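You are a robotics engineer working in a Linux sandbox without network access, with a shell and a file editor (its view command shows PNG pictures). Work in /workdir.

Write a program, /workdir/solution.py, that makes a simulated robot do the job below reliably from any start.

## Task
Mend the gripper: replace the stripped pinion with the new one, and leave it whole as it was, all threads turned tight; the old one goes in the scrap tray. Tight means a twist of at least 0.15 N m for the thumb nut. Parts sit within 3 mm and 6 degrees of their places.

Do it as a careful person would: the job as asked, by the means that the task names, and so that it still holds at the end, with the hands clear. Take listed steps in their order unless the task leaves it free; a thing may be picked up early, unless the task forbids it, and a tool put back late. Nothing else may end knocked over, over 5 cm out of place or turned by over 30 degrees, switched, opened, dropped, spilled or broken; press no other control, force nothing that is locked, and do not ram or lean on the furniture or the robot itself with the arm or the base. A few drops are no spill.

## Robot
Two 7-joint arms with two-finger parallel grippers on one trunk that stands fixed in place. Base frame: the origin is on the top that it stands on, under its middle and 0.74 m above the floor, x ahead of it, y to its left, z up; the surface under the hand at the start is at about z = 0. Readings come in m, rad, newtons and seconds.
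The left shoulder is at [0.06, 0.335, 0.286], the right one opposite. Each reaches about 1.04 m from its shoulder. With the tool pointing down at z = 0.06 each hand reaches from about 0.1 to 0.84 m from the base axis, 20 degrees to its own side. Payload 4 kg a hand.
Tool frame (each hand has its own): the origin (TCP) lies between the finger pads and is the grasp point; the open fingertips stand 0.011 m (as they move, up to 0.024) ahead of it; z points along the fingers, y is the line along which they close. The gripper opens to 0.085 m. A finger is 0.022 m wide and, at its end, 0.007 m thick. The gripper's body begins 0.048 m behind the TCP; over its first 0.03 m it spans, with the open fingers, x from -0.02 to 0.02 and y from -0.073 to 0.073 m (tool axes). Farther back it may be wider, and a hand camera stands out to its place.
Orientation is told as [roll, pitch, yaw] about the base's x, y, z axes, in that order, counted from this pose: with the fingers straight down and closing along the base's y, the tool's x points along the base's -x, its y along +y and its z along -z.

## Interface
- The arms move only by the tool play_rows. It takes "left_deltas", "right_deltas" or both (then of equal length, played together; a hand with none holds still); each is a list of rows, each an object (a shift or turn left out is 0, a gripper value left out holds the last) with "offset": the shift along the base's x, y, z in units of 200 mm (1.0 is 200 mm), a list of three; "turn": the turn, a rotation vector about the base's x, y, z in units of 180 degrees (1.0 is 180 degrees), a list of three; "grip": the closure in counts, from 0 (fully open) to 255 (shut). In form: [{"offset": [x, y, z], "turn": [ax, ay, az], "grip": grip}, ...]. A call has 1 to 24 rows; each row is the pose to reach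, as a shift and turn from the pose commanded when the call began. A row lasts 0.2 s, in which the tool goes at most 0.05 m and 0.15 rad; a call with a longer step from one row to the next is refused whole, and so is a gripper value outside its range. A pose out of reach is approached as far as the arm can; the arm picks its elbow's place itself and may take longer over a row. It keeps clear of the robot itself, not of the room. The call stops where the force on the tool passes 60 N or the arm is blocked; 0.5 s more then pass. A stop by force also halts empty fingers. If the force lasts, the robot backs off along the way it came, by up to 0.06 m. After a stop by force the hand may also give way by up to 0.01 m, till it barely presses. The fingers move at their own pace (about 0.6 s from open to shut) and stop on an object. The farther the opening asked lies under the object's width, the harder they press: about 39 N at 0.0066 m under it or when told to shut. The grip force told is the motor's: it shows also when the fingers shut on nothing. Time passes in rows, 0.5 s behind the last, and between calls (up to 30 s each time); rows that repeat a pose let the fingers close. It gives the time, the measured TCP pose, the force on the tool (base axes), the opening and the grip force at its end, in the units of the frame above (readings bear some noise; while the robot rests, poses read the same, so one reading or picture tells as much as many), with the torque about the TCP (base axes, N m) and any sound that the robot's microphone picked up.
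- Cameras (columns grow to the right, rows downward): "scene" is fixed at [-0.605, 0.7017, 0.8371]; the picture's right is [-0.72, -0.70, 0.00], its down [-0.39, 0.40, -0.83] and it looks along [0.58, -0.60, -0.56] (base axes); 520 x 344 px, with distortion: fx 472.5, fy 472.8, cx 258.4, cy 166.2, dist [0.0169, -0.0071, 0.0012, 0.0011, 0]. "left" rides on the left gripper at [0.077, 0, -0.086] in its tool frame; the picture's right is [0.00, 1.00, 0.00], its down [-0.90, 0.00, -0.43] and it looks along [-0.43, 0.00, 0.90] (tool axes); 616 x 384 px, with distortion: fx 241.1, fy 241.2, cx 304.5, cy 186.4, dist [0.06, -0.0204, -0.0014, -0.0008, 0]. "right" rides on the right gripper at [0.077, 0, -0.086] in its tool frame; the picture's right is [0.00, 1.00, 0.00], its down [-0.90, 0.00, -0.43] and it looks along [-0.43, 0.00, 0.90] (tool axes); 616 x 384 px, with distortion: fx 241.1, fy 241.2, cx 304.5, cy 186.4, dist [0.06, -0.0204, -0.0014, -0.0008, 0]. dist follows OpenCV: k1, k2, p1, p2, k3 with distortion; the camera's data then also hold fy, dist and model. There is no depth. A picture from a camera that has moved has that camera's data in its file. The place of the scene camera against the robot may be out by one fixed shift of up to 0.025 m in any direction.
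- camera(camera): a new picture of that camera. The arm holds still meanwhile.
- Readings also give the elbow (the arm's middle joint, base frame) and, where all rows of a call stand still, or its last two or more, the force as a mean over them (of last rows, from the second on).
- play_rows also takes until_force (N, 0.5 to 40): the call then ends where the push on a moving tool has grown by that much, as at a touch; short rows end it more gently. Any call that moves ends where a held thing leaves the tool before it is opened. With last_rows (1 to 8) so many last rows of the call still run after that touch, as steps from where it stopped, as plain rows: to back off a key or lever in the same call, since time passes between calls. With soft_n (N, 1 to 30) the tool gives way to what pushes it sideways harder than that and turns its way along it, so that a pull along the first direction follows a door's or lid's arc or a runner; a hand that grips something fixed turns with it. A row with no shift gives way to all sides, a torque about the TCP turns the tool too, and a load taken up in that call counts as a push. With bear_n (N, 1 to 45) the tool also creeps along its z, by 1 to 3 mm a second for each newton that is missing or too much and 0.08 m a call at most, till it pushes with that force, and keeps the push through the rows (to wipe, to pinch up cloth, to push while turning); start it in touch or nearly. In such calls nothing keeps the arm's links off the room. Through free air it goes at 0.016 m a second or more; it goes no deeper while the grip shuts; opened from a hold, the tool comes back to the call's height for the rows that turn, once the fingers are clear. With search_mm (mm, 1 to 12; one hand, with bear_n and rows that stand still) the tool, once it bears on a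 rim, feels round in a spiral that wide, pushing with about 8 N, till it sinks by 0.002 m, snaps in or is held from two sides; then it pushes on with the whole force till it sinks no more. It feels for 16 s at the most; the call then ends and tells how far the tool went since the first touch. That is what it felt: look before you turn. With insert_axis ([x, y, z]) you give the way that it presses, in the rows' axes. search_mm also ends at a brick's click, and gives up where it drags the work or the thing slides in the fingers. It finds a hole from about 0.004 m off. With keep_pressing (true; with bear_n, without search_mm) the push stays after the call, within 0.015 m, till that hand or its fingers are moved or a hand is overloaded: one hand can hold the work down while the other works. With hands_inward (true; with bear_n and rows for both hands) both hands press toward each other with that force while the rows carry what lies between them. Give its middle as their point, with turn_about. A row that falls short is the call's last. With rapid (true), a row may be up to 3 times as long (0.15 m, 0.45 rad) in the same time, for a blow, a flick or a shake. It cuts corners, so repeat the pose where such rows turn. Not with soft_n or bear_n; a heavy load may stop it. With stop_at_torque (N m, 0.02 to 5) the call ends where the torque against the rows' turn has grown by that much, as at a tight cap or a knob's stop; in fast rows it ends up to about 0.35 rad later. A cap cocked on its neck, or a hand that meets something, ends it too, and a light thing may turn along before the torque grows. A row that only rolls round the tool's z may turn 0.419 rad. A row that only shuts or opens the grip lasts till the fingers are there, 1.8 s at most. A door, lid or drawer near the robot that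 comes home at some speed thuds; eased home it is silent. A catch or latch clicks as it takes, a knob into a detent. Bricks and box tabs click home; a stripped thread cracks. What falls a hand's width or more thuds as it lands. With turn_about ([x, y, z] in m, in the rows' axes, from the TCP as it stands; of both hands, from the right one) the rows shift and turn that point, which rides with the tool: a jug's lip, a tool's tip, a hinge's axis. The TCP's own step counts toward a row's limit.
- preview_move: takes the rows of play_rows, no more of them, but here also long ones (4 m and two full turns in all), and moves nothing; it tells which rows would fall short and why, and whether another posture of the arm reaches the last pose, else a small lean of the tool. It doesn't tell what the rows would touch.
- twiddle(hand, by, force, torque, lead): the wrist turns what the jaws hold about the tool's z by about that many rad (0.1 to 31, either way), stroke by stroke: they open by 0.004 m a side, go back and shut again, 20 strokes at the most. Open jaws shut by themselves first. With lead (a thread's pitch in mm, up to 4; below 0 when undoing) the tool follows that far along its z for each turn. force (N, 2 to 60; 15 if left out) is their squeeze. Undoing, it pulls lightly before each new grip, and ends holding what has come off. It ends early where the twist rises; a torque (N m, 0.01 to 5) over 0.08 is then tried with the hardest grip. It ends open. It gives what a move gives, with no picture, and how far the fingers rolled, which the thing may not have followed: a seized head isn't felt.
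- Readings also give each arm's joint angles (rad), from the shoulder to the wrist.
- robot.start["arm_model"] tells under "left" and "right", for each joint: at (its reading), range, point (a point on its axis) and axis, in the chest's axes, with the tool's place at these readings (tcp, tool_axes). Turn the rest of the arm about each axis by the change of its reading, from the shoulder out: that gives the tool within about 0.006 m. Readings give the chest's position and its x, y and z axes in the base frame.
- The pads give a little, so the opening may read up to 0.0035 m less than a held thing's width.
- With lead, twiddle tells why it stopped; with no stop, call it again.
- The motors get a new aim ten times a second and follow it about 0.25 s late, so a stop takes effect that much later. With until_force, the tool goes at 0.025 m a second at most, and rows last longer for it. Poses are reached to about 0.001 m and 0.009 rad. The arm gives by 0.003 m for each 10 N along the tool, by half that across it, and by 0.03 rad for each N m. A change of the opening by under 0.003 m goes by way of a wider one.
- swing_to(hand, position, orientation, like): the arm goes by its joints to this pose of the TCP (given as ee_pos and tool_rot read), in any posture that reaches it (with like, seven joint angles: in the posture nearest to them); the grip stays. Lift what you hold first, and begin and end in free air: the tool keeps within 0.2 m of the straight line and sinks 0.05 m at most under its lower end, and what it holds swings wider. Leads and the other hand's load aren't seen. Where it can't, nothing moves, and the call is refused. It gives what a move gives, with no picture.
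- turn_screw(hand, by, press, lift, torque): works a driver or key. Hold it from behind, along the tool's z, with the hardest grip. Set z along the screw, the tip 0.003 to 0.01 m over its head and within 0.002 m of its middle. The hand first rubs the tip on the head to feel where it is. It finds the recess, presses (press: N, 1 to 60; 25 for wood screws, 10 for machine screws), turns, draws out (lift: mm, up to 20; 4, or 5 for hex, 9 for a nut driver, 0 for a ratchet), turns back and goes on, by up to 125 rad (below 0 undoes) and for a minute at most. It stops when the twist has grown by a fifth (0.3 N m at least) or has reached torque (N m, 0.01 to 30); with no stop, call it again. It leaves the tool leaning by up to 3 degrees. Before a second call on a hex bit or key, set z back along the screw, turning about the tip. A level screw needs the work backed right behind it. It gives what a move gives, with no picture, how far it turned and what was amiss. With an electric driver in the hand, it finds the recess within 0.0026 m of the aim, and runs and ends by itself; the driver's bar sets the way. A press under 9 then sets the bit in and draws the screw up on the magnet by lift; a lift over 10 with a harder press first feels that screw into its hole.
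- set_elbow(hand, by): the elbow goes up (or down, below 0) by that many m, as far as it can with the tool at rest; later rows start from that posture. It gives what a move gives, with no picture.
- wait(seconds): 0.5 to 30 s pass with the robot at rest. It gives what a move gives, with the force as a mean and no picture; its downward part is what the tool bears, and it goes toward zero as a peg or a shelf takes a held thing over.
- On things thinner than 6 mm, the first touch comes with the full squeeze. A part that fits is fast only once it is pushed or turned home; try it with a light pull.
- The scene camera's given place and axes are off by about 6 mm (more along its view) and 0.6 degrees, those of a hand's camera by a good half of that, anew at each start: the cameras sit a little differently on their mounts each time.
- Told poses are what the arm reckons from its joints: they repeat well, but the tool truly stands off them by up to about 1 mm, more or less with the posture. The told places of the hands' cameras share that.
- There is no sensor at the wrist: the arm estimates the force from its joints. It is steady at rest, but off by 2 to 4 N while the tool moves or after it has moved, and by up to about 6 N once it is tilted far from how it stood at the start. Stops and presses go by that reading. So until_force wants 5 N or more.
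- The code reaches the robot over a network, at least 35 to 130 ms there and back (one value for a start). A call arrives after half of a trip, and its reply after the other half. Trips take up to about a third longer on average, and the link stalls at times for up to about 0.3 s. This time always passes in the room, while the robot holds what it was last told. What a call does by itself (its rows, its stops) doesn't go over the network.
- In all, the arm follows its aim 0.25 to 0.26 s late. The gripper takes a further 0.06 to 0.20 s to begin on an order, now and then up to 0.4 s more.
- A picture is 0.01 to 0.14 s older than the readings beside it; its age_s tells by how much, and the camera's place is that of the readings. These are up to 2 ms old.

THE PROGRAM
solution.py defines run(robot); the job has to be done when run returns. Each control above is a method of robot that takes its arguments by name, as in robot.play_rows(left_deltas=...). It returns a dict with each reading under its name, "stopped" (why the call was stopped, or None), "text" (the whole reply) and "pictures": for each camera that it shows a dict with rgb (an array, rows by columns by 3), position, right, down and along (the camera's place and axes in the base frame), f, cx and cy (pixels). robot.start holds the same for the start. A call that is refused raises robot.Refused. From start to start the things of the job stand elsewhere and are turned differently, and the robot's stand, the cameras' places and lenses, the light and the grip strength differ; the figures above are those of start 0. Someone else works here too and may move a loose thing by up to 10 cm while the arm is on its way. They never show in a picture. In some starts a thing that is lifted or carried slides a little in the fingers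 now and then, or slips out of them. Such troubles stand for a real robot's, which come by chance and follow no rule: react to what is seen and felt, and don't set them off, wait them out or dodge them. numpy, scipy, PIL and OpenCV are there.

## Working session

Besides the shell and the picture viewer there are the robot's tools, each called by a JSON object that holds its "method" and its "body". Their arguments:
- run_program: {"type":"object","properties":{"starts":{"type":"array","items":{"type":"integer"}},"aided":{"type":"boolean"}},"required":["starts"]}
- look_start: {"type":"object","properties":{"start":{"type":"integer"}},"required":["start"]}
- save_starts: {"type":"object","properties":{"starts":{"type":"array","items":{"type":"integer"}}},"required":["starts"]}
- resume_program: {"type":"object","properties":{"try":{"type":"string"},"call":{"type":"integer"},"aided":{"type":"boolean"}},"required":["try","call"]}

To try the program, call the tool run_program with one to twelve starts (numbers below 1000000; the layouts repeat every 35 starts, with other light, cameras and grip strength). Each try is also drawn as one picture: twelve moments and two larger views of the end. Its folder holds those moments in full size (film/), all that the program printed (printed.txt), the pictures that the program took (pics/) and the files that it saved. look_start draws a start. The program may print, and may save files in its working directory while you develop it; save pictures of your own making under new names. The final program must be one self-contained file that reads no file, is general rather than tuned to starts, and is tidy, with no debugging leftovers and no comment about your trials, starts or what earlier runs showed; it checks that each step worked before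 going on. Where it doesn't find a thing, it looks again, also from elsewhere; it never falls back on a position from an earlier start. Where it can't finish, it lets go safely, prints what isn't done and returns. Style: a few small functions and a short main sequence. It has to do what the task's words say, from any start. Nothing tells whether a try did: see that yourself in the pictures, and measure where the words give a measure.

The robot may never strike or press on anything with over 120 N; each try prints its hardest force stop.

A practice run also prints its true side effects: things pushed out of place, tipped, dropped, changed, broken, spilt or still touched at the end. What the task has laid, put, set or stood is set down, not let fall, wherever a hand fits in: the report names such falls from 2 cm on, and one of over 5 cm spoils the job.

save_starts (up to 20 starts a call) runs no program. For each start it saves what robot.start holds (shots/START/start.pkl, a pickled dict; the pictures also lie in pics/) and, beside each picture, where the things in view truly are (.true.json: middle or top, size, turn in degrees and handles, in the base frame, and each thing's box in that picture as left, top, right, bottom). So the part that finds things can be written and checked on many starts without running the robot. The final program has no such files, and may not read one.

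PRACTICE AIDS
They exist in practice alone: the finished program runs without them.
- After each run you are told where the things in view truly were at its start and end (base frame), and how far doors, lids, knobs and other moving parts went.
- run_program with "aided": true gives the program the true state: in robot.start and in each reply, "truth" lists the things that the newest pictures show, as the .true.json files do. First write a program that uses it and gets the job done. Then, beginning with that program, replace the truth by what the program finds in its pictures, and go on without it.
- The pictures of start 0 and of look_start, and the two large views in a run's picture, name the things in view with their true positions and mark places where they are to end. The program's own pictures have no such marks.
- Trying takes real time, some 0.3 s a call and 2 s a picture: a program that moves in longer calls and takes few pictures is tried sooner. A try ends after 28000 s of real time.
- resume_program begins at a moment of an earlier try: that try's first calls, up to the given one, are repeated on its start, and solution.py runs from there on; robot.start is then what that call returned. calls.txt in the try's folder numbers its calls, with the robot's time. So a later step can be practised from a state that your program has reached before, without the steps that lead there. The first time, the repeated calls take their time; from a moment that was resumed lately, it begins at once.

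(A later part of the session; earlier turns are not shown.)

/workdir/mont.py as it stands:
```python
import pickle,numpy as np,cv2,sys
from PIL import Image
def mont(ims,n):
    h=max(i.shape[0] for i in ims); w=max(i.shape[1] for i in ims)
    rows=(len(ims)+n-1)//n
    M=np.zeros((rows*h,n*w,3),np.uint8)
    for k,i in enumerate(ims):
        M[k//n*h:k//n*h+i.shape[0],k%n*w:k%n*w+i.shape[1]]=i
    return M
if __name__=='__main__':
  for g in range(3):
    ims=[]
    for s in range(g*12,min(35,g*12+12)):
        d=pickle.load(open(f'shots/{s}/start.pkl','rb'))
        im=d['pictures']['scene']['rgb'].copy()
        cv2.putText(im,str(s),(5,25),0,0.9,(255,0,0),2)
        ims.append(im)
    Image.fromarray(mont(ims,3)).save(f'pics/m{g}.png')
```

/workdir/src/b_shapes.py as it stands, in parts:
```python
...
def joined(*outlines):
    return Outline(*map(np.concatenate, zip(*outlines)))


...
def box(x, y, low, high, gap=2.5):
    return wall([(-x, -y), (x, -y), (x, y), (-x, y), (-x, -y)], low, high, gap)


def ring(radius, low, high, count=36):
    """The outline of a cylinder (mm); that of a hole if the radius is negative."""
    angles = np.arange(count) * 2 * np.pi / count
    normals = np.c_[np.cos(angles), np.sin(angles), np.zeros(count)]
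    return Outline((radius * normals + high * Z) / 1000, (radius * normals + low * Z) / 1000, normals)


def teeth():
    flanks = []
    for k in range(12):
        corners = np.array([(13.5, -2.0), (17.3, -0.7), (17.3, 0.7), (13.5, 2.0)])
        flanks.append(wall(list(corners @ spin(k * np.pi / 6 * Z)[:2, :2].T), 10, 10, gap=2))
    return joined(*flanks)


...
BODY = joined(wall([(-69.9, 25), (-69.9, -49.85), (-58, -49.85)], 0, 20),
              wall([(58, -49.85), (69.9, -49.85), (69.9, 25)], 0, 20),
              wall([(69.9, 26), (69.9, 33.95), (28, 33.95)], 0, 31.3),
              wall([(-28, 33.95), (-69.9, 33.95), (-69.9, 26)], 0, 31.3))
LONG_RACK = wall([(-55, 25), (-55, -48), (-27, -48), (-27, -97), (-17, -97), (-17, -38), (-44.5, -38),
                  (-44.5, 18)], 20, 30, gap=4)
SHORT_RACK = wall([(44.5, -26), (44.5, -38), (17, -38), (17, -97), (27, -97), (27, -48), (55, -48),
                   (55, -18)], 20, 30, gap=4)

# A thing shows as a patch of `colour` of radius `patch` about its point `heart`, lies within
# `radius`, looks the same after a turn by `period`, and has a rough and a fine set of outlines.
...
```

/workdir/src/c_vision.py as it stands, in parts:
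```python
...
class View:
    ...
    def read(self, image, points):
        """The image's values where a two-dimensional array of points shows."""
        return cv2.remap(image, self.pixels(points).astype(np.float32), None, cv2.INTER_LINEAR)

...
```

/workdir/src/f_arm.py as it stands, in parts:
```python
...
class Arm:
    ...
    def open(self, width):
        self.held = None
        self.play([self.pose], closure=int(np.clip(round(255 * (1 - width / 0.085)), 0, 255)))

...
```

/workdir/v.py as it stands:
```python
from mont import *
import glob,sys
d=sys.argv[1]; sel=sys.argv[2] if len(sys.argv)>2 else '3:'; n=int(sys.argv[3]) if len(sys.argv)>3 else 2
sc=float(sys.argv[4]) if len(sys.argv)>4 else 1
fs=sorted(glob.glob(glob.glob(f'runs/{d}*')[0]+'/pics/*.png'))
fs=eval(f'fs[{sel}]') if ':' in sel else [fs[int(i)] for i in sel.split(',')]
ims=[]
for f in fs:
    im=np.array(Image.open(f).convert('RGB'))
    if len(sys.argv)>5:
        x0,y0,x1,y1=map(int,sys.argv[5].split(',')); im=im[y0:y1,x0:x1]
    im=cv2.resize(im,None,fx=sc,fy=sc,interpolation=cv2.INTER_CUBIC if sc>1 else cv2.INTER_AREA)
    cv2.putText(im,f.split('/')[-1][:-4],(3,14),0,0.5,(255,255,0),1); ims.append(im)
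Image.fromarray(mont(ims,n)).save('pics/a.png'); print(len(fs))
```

View /workdir/pics/b.png

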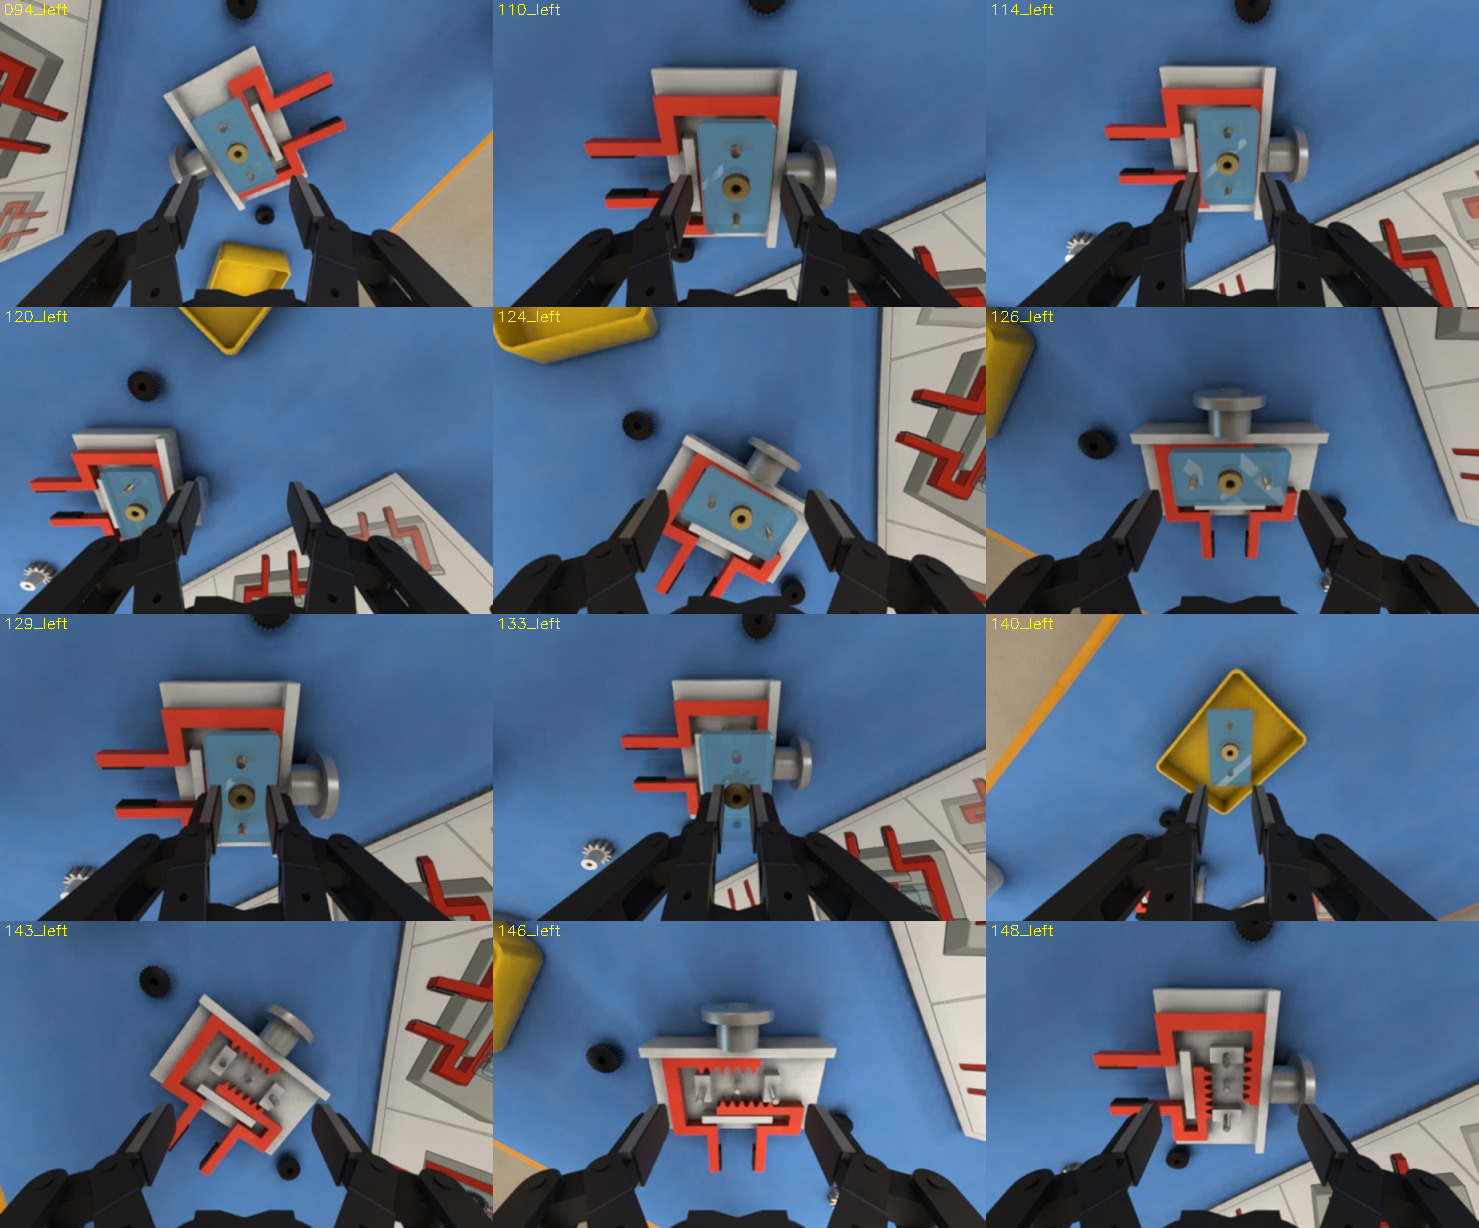

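View /workdir/pics/a.png

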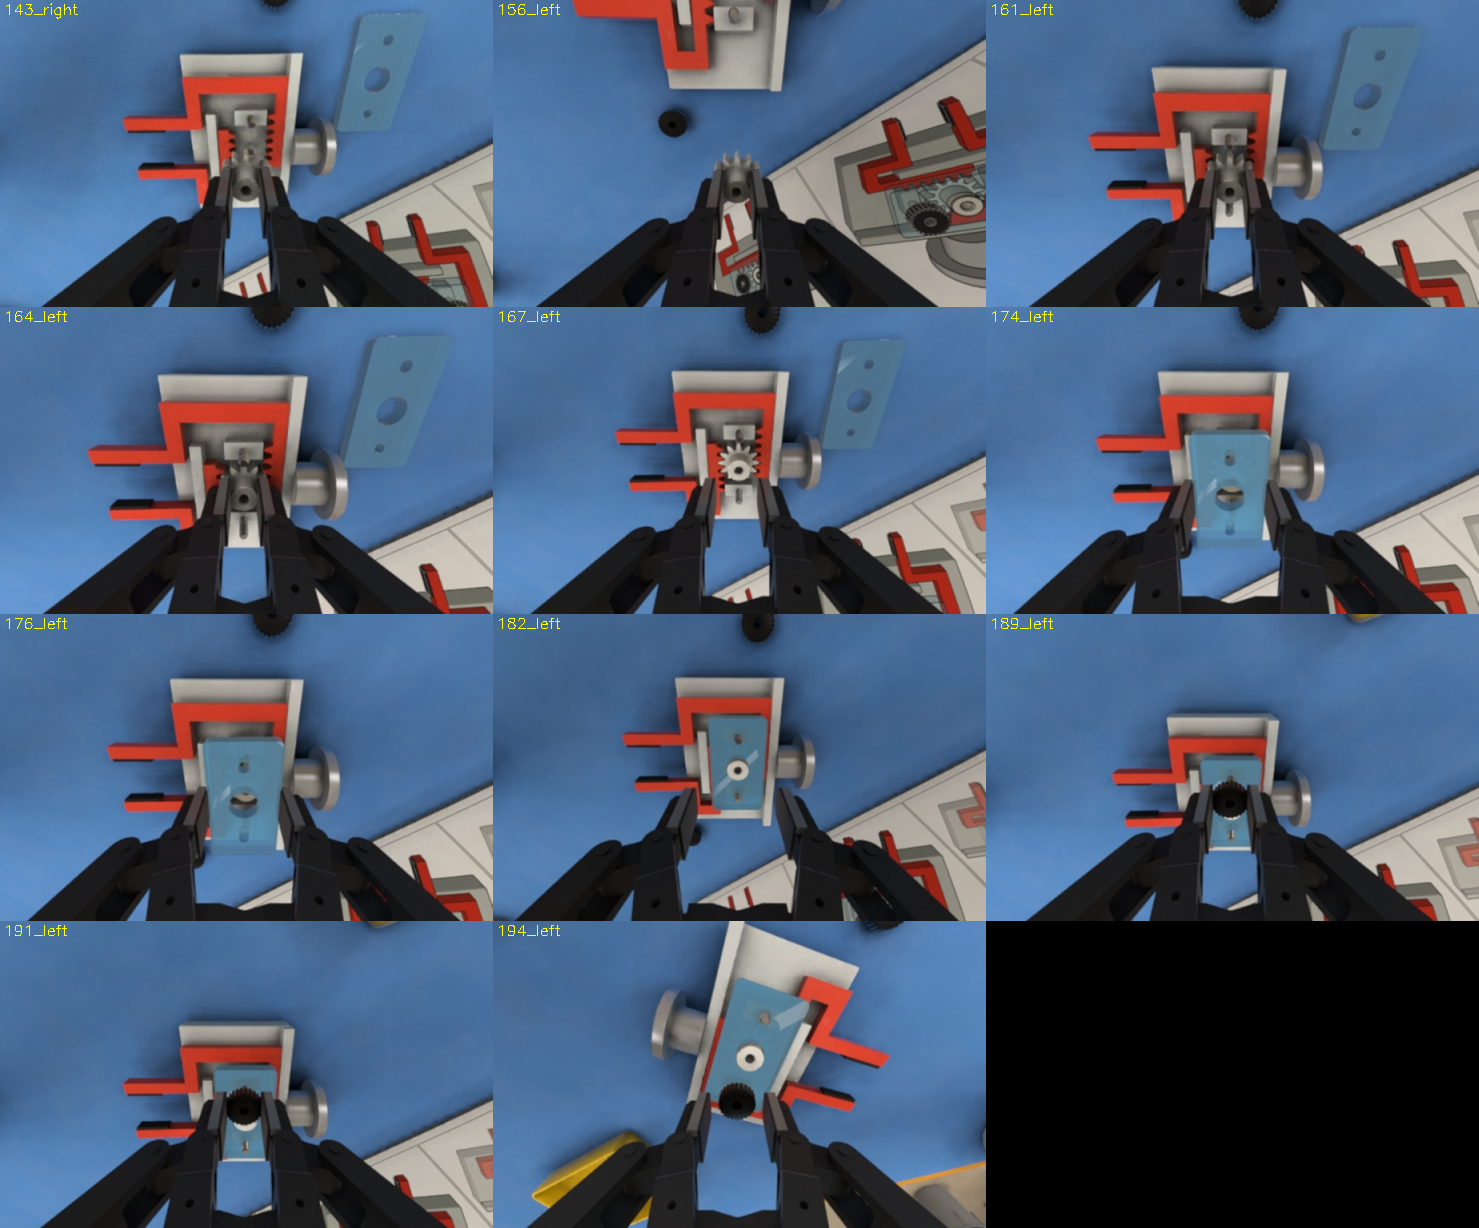

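```bash
cd /workdir && python3 - <<'EOF'
import re
s=open('src/b_shapes.py').read()
i=s.index('# A thing shows as a patch')
s=s[:i]+'''# A part is gripped across `width`, with the fingertips `tips` over its underside and opened to
# `opening` beforehand; it fits in a box of half-lengths size[0], size[1] and of height size[2].
Grip = namedtuple("Grip", "width tips opening size")
# A thing shows as a patch of `colour` of radius `patch` about its point `heart`, lies within
# `radius`, looks the same after a turn by `period`, and has a rough and a fine set of outlines.
# A part also has a grip and a seat in the gripper.
Thing = namedtuple("Thing", "name colour heart patch radius period rough fine grip seat", defaults=(None, None))
GRIPPER = Thing("gripper", "red", (0, -0.035, 0.03), 0.06, 0.1, 2 * np.pi,
                [("red", joined(LONG_RACK, SHORT_RACK)), ("pale", BODY)], [("pale", BODY)])
TRAY = Thing("scrap tray", "yellow", (0, 0, 0.015), 0.045, 0.085, np.pi,
             [("yellow", box(64, 49, 0, 30, gap=6))], [("yellow", box(64, 49, 0, 30, gap=6))])
COVER = Thing("cover", "teal", (0, 0, 0.009), 0.022, 0.05, np.pi,
              [("teal", box(43, 23, 0, 9))], [("teal", box(43, 23, 0, 9, gap=1.5))],
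              Grip(0.0456, 0.0022, 0.062, (0.043, 0.023, 0.009)), (0, 0, 0.031))
NUTS = [Thing(name, "dark", (0, 0, 0.008), 0.011, 0.017, 0.0, [("dark", ring(12, 0, 14))],
              [("dark", ring(11.9, 0, 14, 60))], Grip(0.0238, 0.0048, 0.042, (0.012, 0.012, 0.014)), (x, 0, 0.04))
        for name, x in (("first thumb nut", -0.027), ("second thumb nut", 0.027))]
OLD_PINION, NEW_PINION = (
    Thing(name, colour, (0, 0, 0.012), 0.014, 0.022, period, [(colour, ring(15, 2, 14))],
          [(colour, rim), (colour, ring(-2.9, 24, 24))],
          Grip(0.0181, 0.012, 0.04, (0.0175, 0.0175, 0.024)), (0, 0, 0.02))
    for name, colour, period, rim in (("old pinion", "tan", np.pi / 6, teeth()),
                                      ("new pinion", "pale", np.pi / 6, teeth())))
THINGS = {thing.name: thing for thing in (GRIPPER, TRAY, COVER, *NUTS, OLD_PINION, NEW_PINION)}


'''
open('src/b_shapes.py','w').write(s)
EOF
python3 v.py 011 0: 4 0.6; cat runs/011_start3/printed.txt | head -40; cat runs/013_start3/printed.txt | cut -c1-400 | head -30
```

```text
14
 t 228.1 pos [0.3608, 0.3443, 0.0543] rot [0.0, 0.004, -1.498] F [0.8, -0.5, 2.4] M [0.12, -0.04, 0.04] w 0.0517 gf 1.0 stop 
 t 229.1 pos [0.3605, 0.3441, 0.0551] rot [0.0, 0.004, -1.498] F [-2.2, 0.6, 4.9] M [0.16, -0.22, -0.06] w 0.0456 gf 37.9 stop 
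 t 231.7 pos [0.3607, 0.3438, 0.0748] rot [-0.002, 0.004, -1.498] F [-1.0, -1.7, -0.8] M [0.34, -0.09, 0.03] w 0.0456 gf 37.7 stop 
[('gripp', [0.368, 0.344, 0.025], -86.0, 0), ('windo', [0.362, 0.344, 0.071], -86.0, 0)]
down t 236.7 pos [0.4578, 0.4007, 0.0239] rot [0.0, 0.002, -1.498] F [-0.9, -1.5, 1.3] M [0.24, -0.05, 0.08] w 0.0456 gf 37.8 stop stopped in row 4 (left hand): the force on the tool changed by as much
[('gripp', [0.368, 0.344, 0.025], -86.0, 0), ('windo', [0.459, 0.401, 0.005], -86.0, 0), ('strip', [0.362, 0.344, 0.032], -86.0, 0)]
 t 243.0 pos [0.3608, 0.3441, 0.0551] rot [0.0, -0.002, -1.505] F [0.8, 1.8, 1.7] M [-0.03, 0.18, 0.04] w 0.0276 gf 0.1 stop 
 t 244.2 pos [0.3607, 0.3441, 0.0553] rot [0.0, -0.002, -1.505] F [0.0, 1.7, 0.2] M [0.01, 0.05, 0.0] w 0.0181 gf 29.7 stop 
 t 246.7 pos [0.3609, 0.3436, 0.0804] rot [0.002, -0.002, -1.505] F [0.1, -0.6, -0.7] M [0.07, -0.02, 0.0] w 0.0181 gf 30.0 stop 
[('gripp', [0.368, 0.344, 0.025], -86.0, 0), ('short', [0.309, 0.321, 0.025], -86.0, 0), ('long ', [0.326, 0.361, 0.025], -86.0, 0), ('strip', [0.362, 0.345, 0.077], -86.0, 0)]
down t 252.3 pos [0.4448, 0.5627, 0.0389] rot [0.002, 0.0, -1.505] F [0.0, -0.2, 1.7] M [0.0, 0.01, 0.14] w 0.0181 gf 29.5 stop stopped in row 5 (left hand): the force on the tool changed by as much
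 t 266.7 pos [0.2402, 0.1801, 0.2497] rot [0.003, -0.004, -1.779] F [0.1, -0.5, -0.7] M [0.07, -0.04, -0.06] w 0.0853 gf 0.1 stop 
[1.192, 0.599, -0.07, 1.213, 0.044, 1.333, 0.103]
 t 271.7 pos [0.196, 0.1985, 0.0357] rot [0.0, 0.0, -1.78] F [-0.5, -0.9, 0.9] M [0.15, -0.02, 0.06] w 0.0304 gf 0.0 stop 
 t 273.4 pos [0.1961, 0.1985, 0.0355] rot [0.0, 0.0, -1.78] F [-0.5, -0.6, 1.1] M [0.09, -0.01, 0.01] w 0.0181 gf 38.6 stop 
[('new p', [0.196, 0.199, 0.077], 78.0, 0)]
SHORT ['row 5 (row 5: joint 4 at its end (1 is at the shoulder); short by 0.013 m and 0.017 rad)']
SHORT ['row 1 (row 1: joint 4 at its end (1 is at the shoulder); short by 0.013 m and 0.0 rad)']
 t 278.6 pos [0.3563, 0.3376, 0.0887] rot [0.007, 0.012, -1.513] F [-1.8, 0.0, -0.2] M [-0.08, -0.43, 0.05] w 0.0181 gf 38.8 stop 
[('gripp', [0.368, 0.344, 0.025], -86.0, 0), ('new p', [0.357, 0.338, 0.065], 93.0, 1)]
insert t 282.5 pos [0.3599, 0.3423, 0.0674] rot [0.014, 0.019, -1.513] F [-1.0, 1.9, 1.9] M [0.1, -0.42, -0.02] w 0.0181 gf 38.5 stop stopped in row 14 (right hand): the force on the tool changed by as mu
[('gripp', [0.368, 0.344, 0.025], -86.0, 0), ('short', [0.309, 0.321, 0.025], -86.0, 0), ('long ', [0.326, 0.361, 0.025], -86.0, 0), ('new p', [0.361, 0.343, 0.044], 93.0, 2)]
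 t 295.2 pos [0.3599, 0.3424, 0.0674] rot [0.014, 0.019, -1.513] F [-1.7, 0.3, 2.1] M [-0.03, -0.35, -0.06] w 0.0181 gf 38.6 stop 
{'stopped': None, 'time': 295.2, 'right hand out of reach, approached as far as the arm can': 'row 1, 2, 3 (row 1: joint 4 at its end (1 is at the shoulder); short by 0.0 m and 0.0 rad)', "right joints allow a turn about the tool's z of": [3.316, -2.443]}
[('gripp', [0.368, 0.344, 0.025], -86.0, 0), ('short', [0.309, 0.321, 0.025], -86.0, 0), ('long ', [0.326, 0.361, 0.025], -86.0, 0), ('new p', [0.361, 0.343, 0.044], 93.0, 2)]
 t 430.0 pos [0.3597, 0.3745, 0.0738] rot [0.004, 0.0, -0.7] F [-0.3, 0.6, -0.4] M [-0.06, -0.07, -0.02] w 0.0351 gf 0.0 stop 
{'stopped': None, 'time': 430.0, 'fingers rolled': 15.184, 'strokes': 6} [-0.922, 0.752, -1.131, 2.269, 1.033, 0.808, 2.906]
[('gripp', [0.367, 0.349, 0.025], -89.0, 0), ('thumb', [0.36, 0.375, 0.05], -175.0, 0), ('thumb', [0.314, 0.24, 0.007], 0.0, 0)]
 t 500.6 pos [0.3613, 0.3765, 0.0718] rot [-0.009, -0.01, -0.704] F [-0.2, 2.5, 1.1] M [-0.25, 0.0, 0.05] w 0.0351 gf 0.1 stop 
{'stopped': None, 'time': 500.6, 'fingers rolled': 15.708, 'strokes': 6} [-0.937, 0.763, -1.126, 2.262, 1.028, 0.798, 2.939]
[('gripp', [0.368, 0.35, 0.025], -90.0, 0), ('thumb', [0.362, 0.377, 0.048], 5.0, 0), ('thumb', [0.314, 0.24, 0.007], 0.0, 0)]
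 t 537.8 pos [0.3612, 0.3768, 0.0713] rot [0.0, 0.007, 1.918] F [0.5, 0.5, 0.1] M [0.04, 0.06, 0.08] w 0.0351 gf 0.0 stop the twist at the wrist rose to the torque asked for
{'stopped': 'the twist at the wrist rose to the torque asked for', 'time': 537.8, 'fingers rolled': 4.259, 'strokes': 4} [-0.492, 0.476, -0.429, 2.278, 0.431, 0.459, 0.939]
[('gripp', [0.363, 0.349, 0.025], -103.0, 0), ('thumb', [0.362, 0.377, 0.047], 95.0, 0), ('thumb', [0.314, 0.24, 0.007], 0.0, 0)]
 t 539.2 pos [0.3612, 0.3768, 0.0713] rot [0.0, 0.007, 1.918] F [0.6, 0.4, 0.1] M [0.08, 0.09, 0.04] w 0.0232 gf 38.3 stop 
 t 540.9 pos [0.3611, 0.377, 0.0713] rot [0.0, 0.007, 1.862] F [0.8, 0.1, 1.2] M [0.1, 0.09, 0.25] w 0.0232 gf 38.9 stop 
[('gripp', [0.363, 0.349, 0.025], -103.0, 0), ('thumb', [0.362, 0.377, 0.047], 93.0, 0), ('thumb', [0.314, 0.24, 0.007], 0.0, 0)]
 t 542.6 pos [0.3614, 0.3768, 0.0713] rot [-0.002, 0.009, 1.801] F [1.2, -0.7, 0.5] M [0.05, 0.21, 0.17] w 0.0232 gf 38.8 stop 
[('gripp', [0.362, 0.349, 0.025], -104.0, 0), ('thumb', [0.363, 0.376, 0.047], 90.0, 0), ('thumb', [0.314, 0.24, 0.007], 0.0, 0)]
 t 544.5 pos [0.3615, 0.3768, 0.0713] rot [-0.002, 0.009, 1.742] F [0.4, 0.6, 1.3] M [-0.04, 0.1, 0.15] w 0.0232 gf 38.9 stop 
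[('gripp', [0.362, 0.349, 0.025], -105.0, 0), ('thumb', [0.363, 0.376, 0.047], 87.0, 0)]
```

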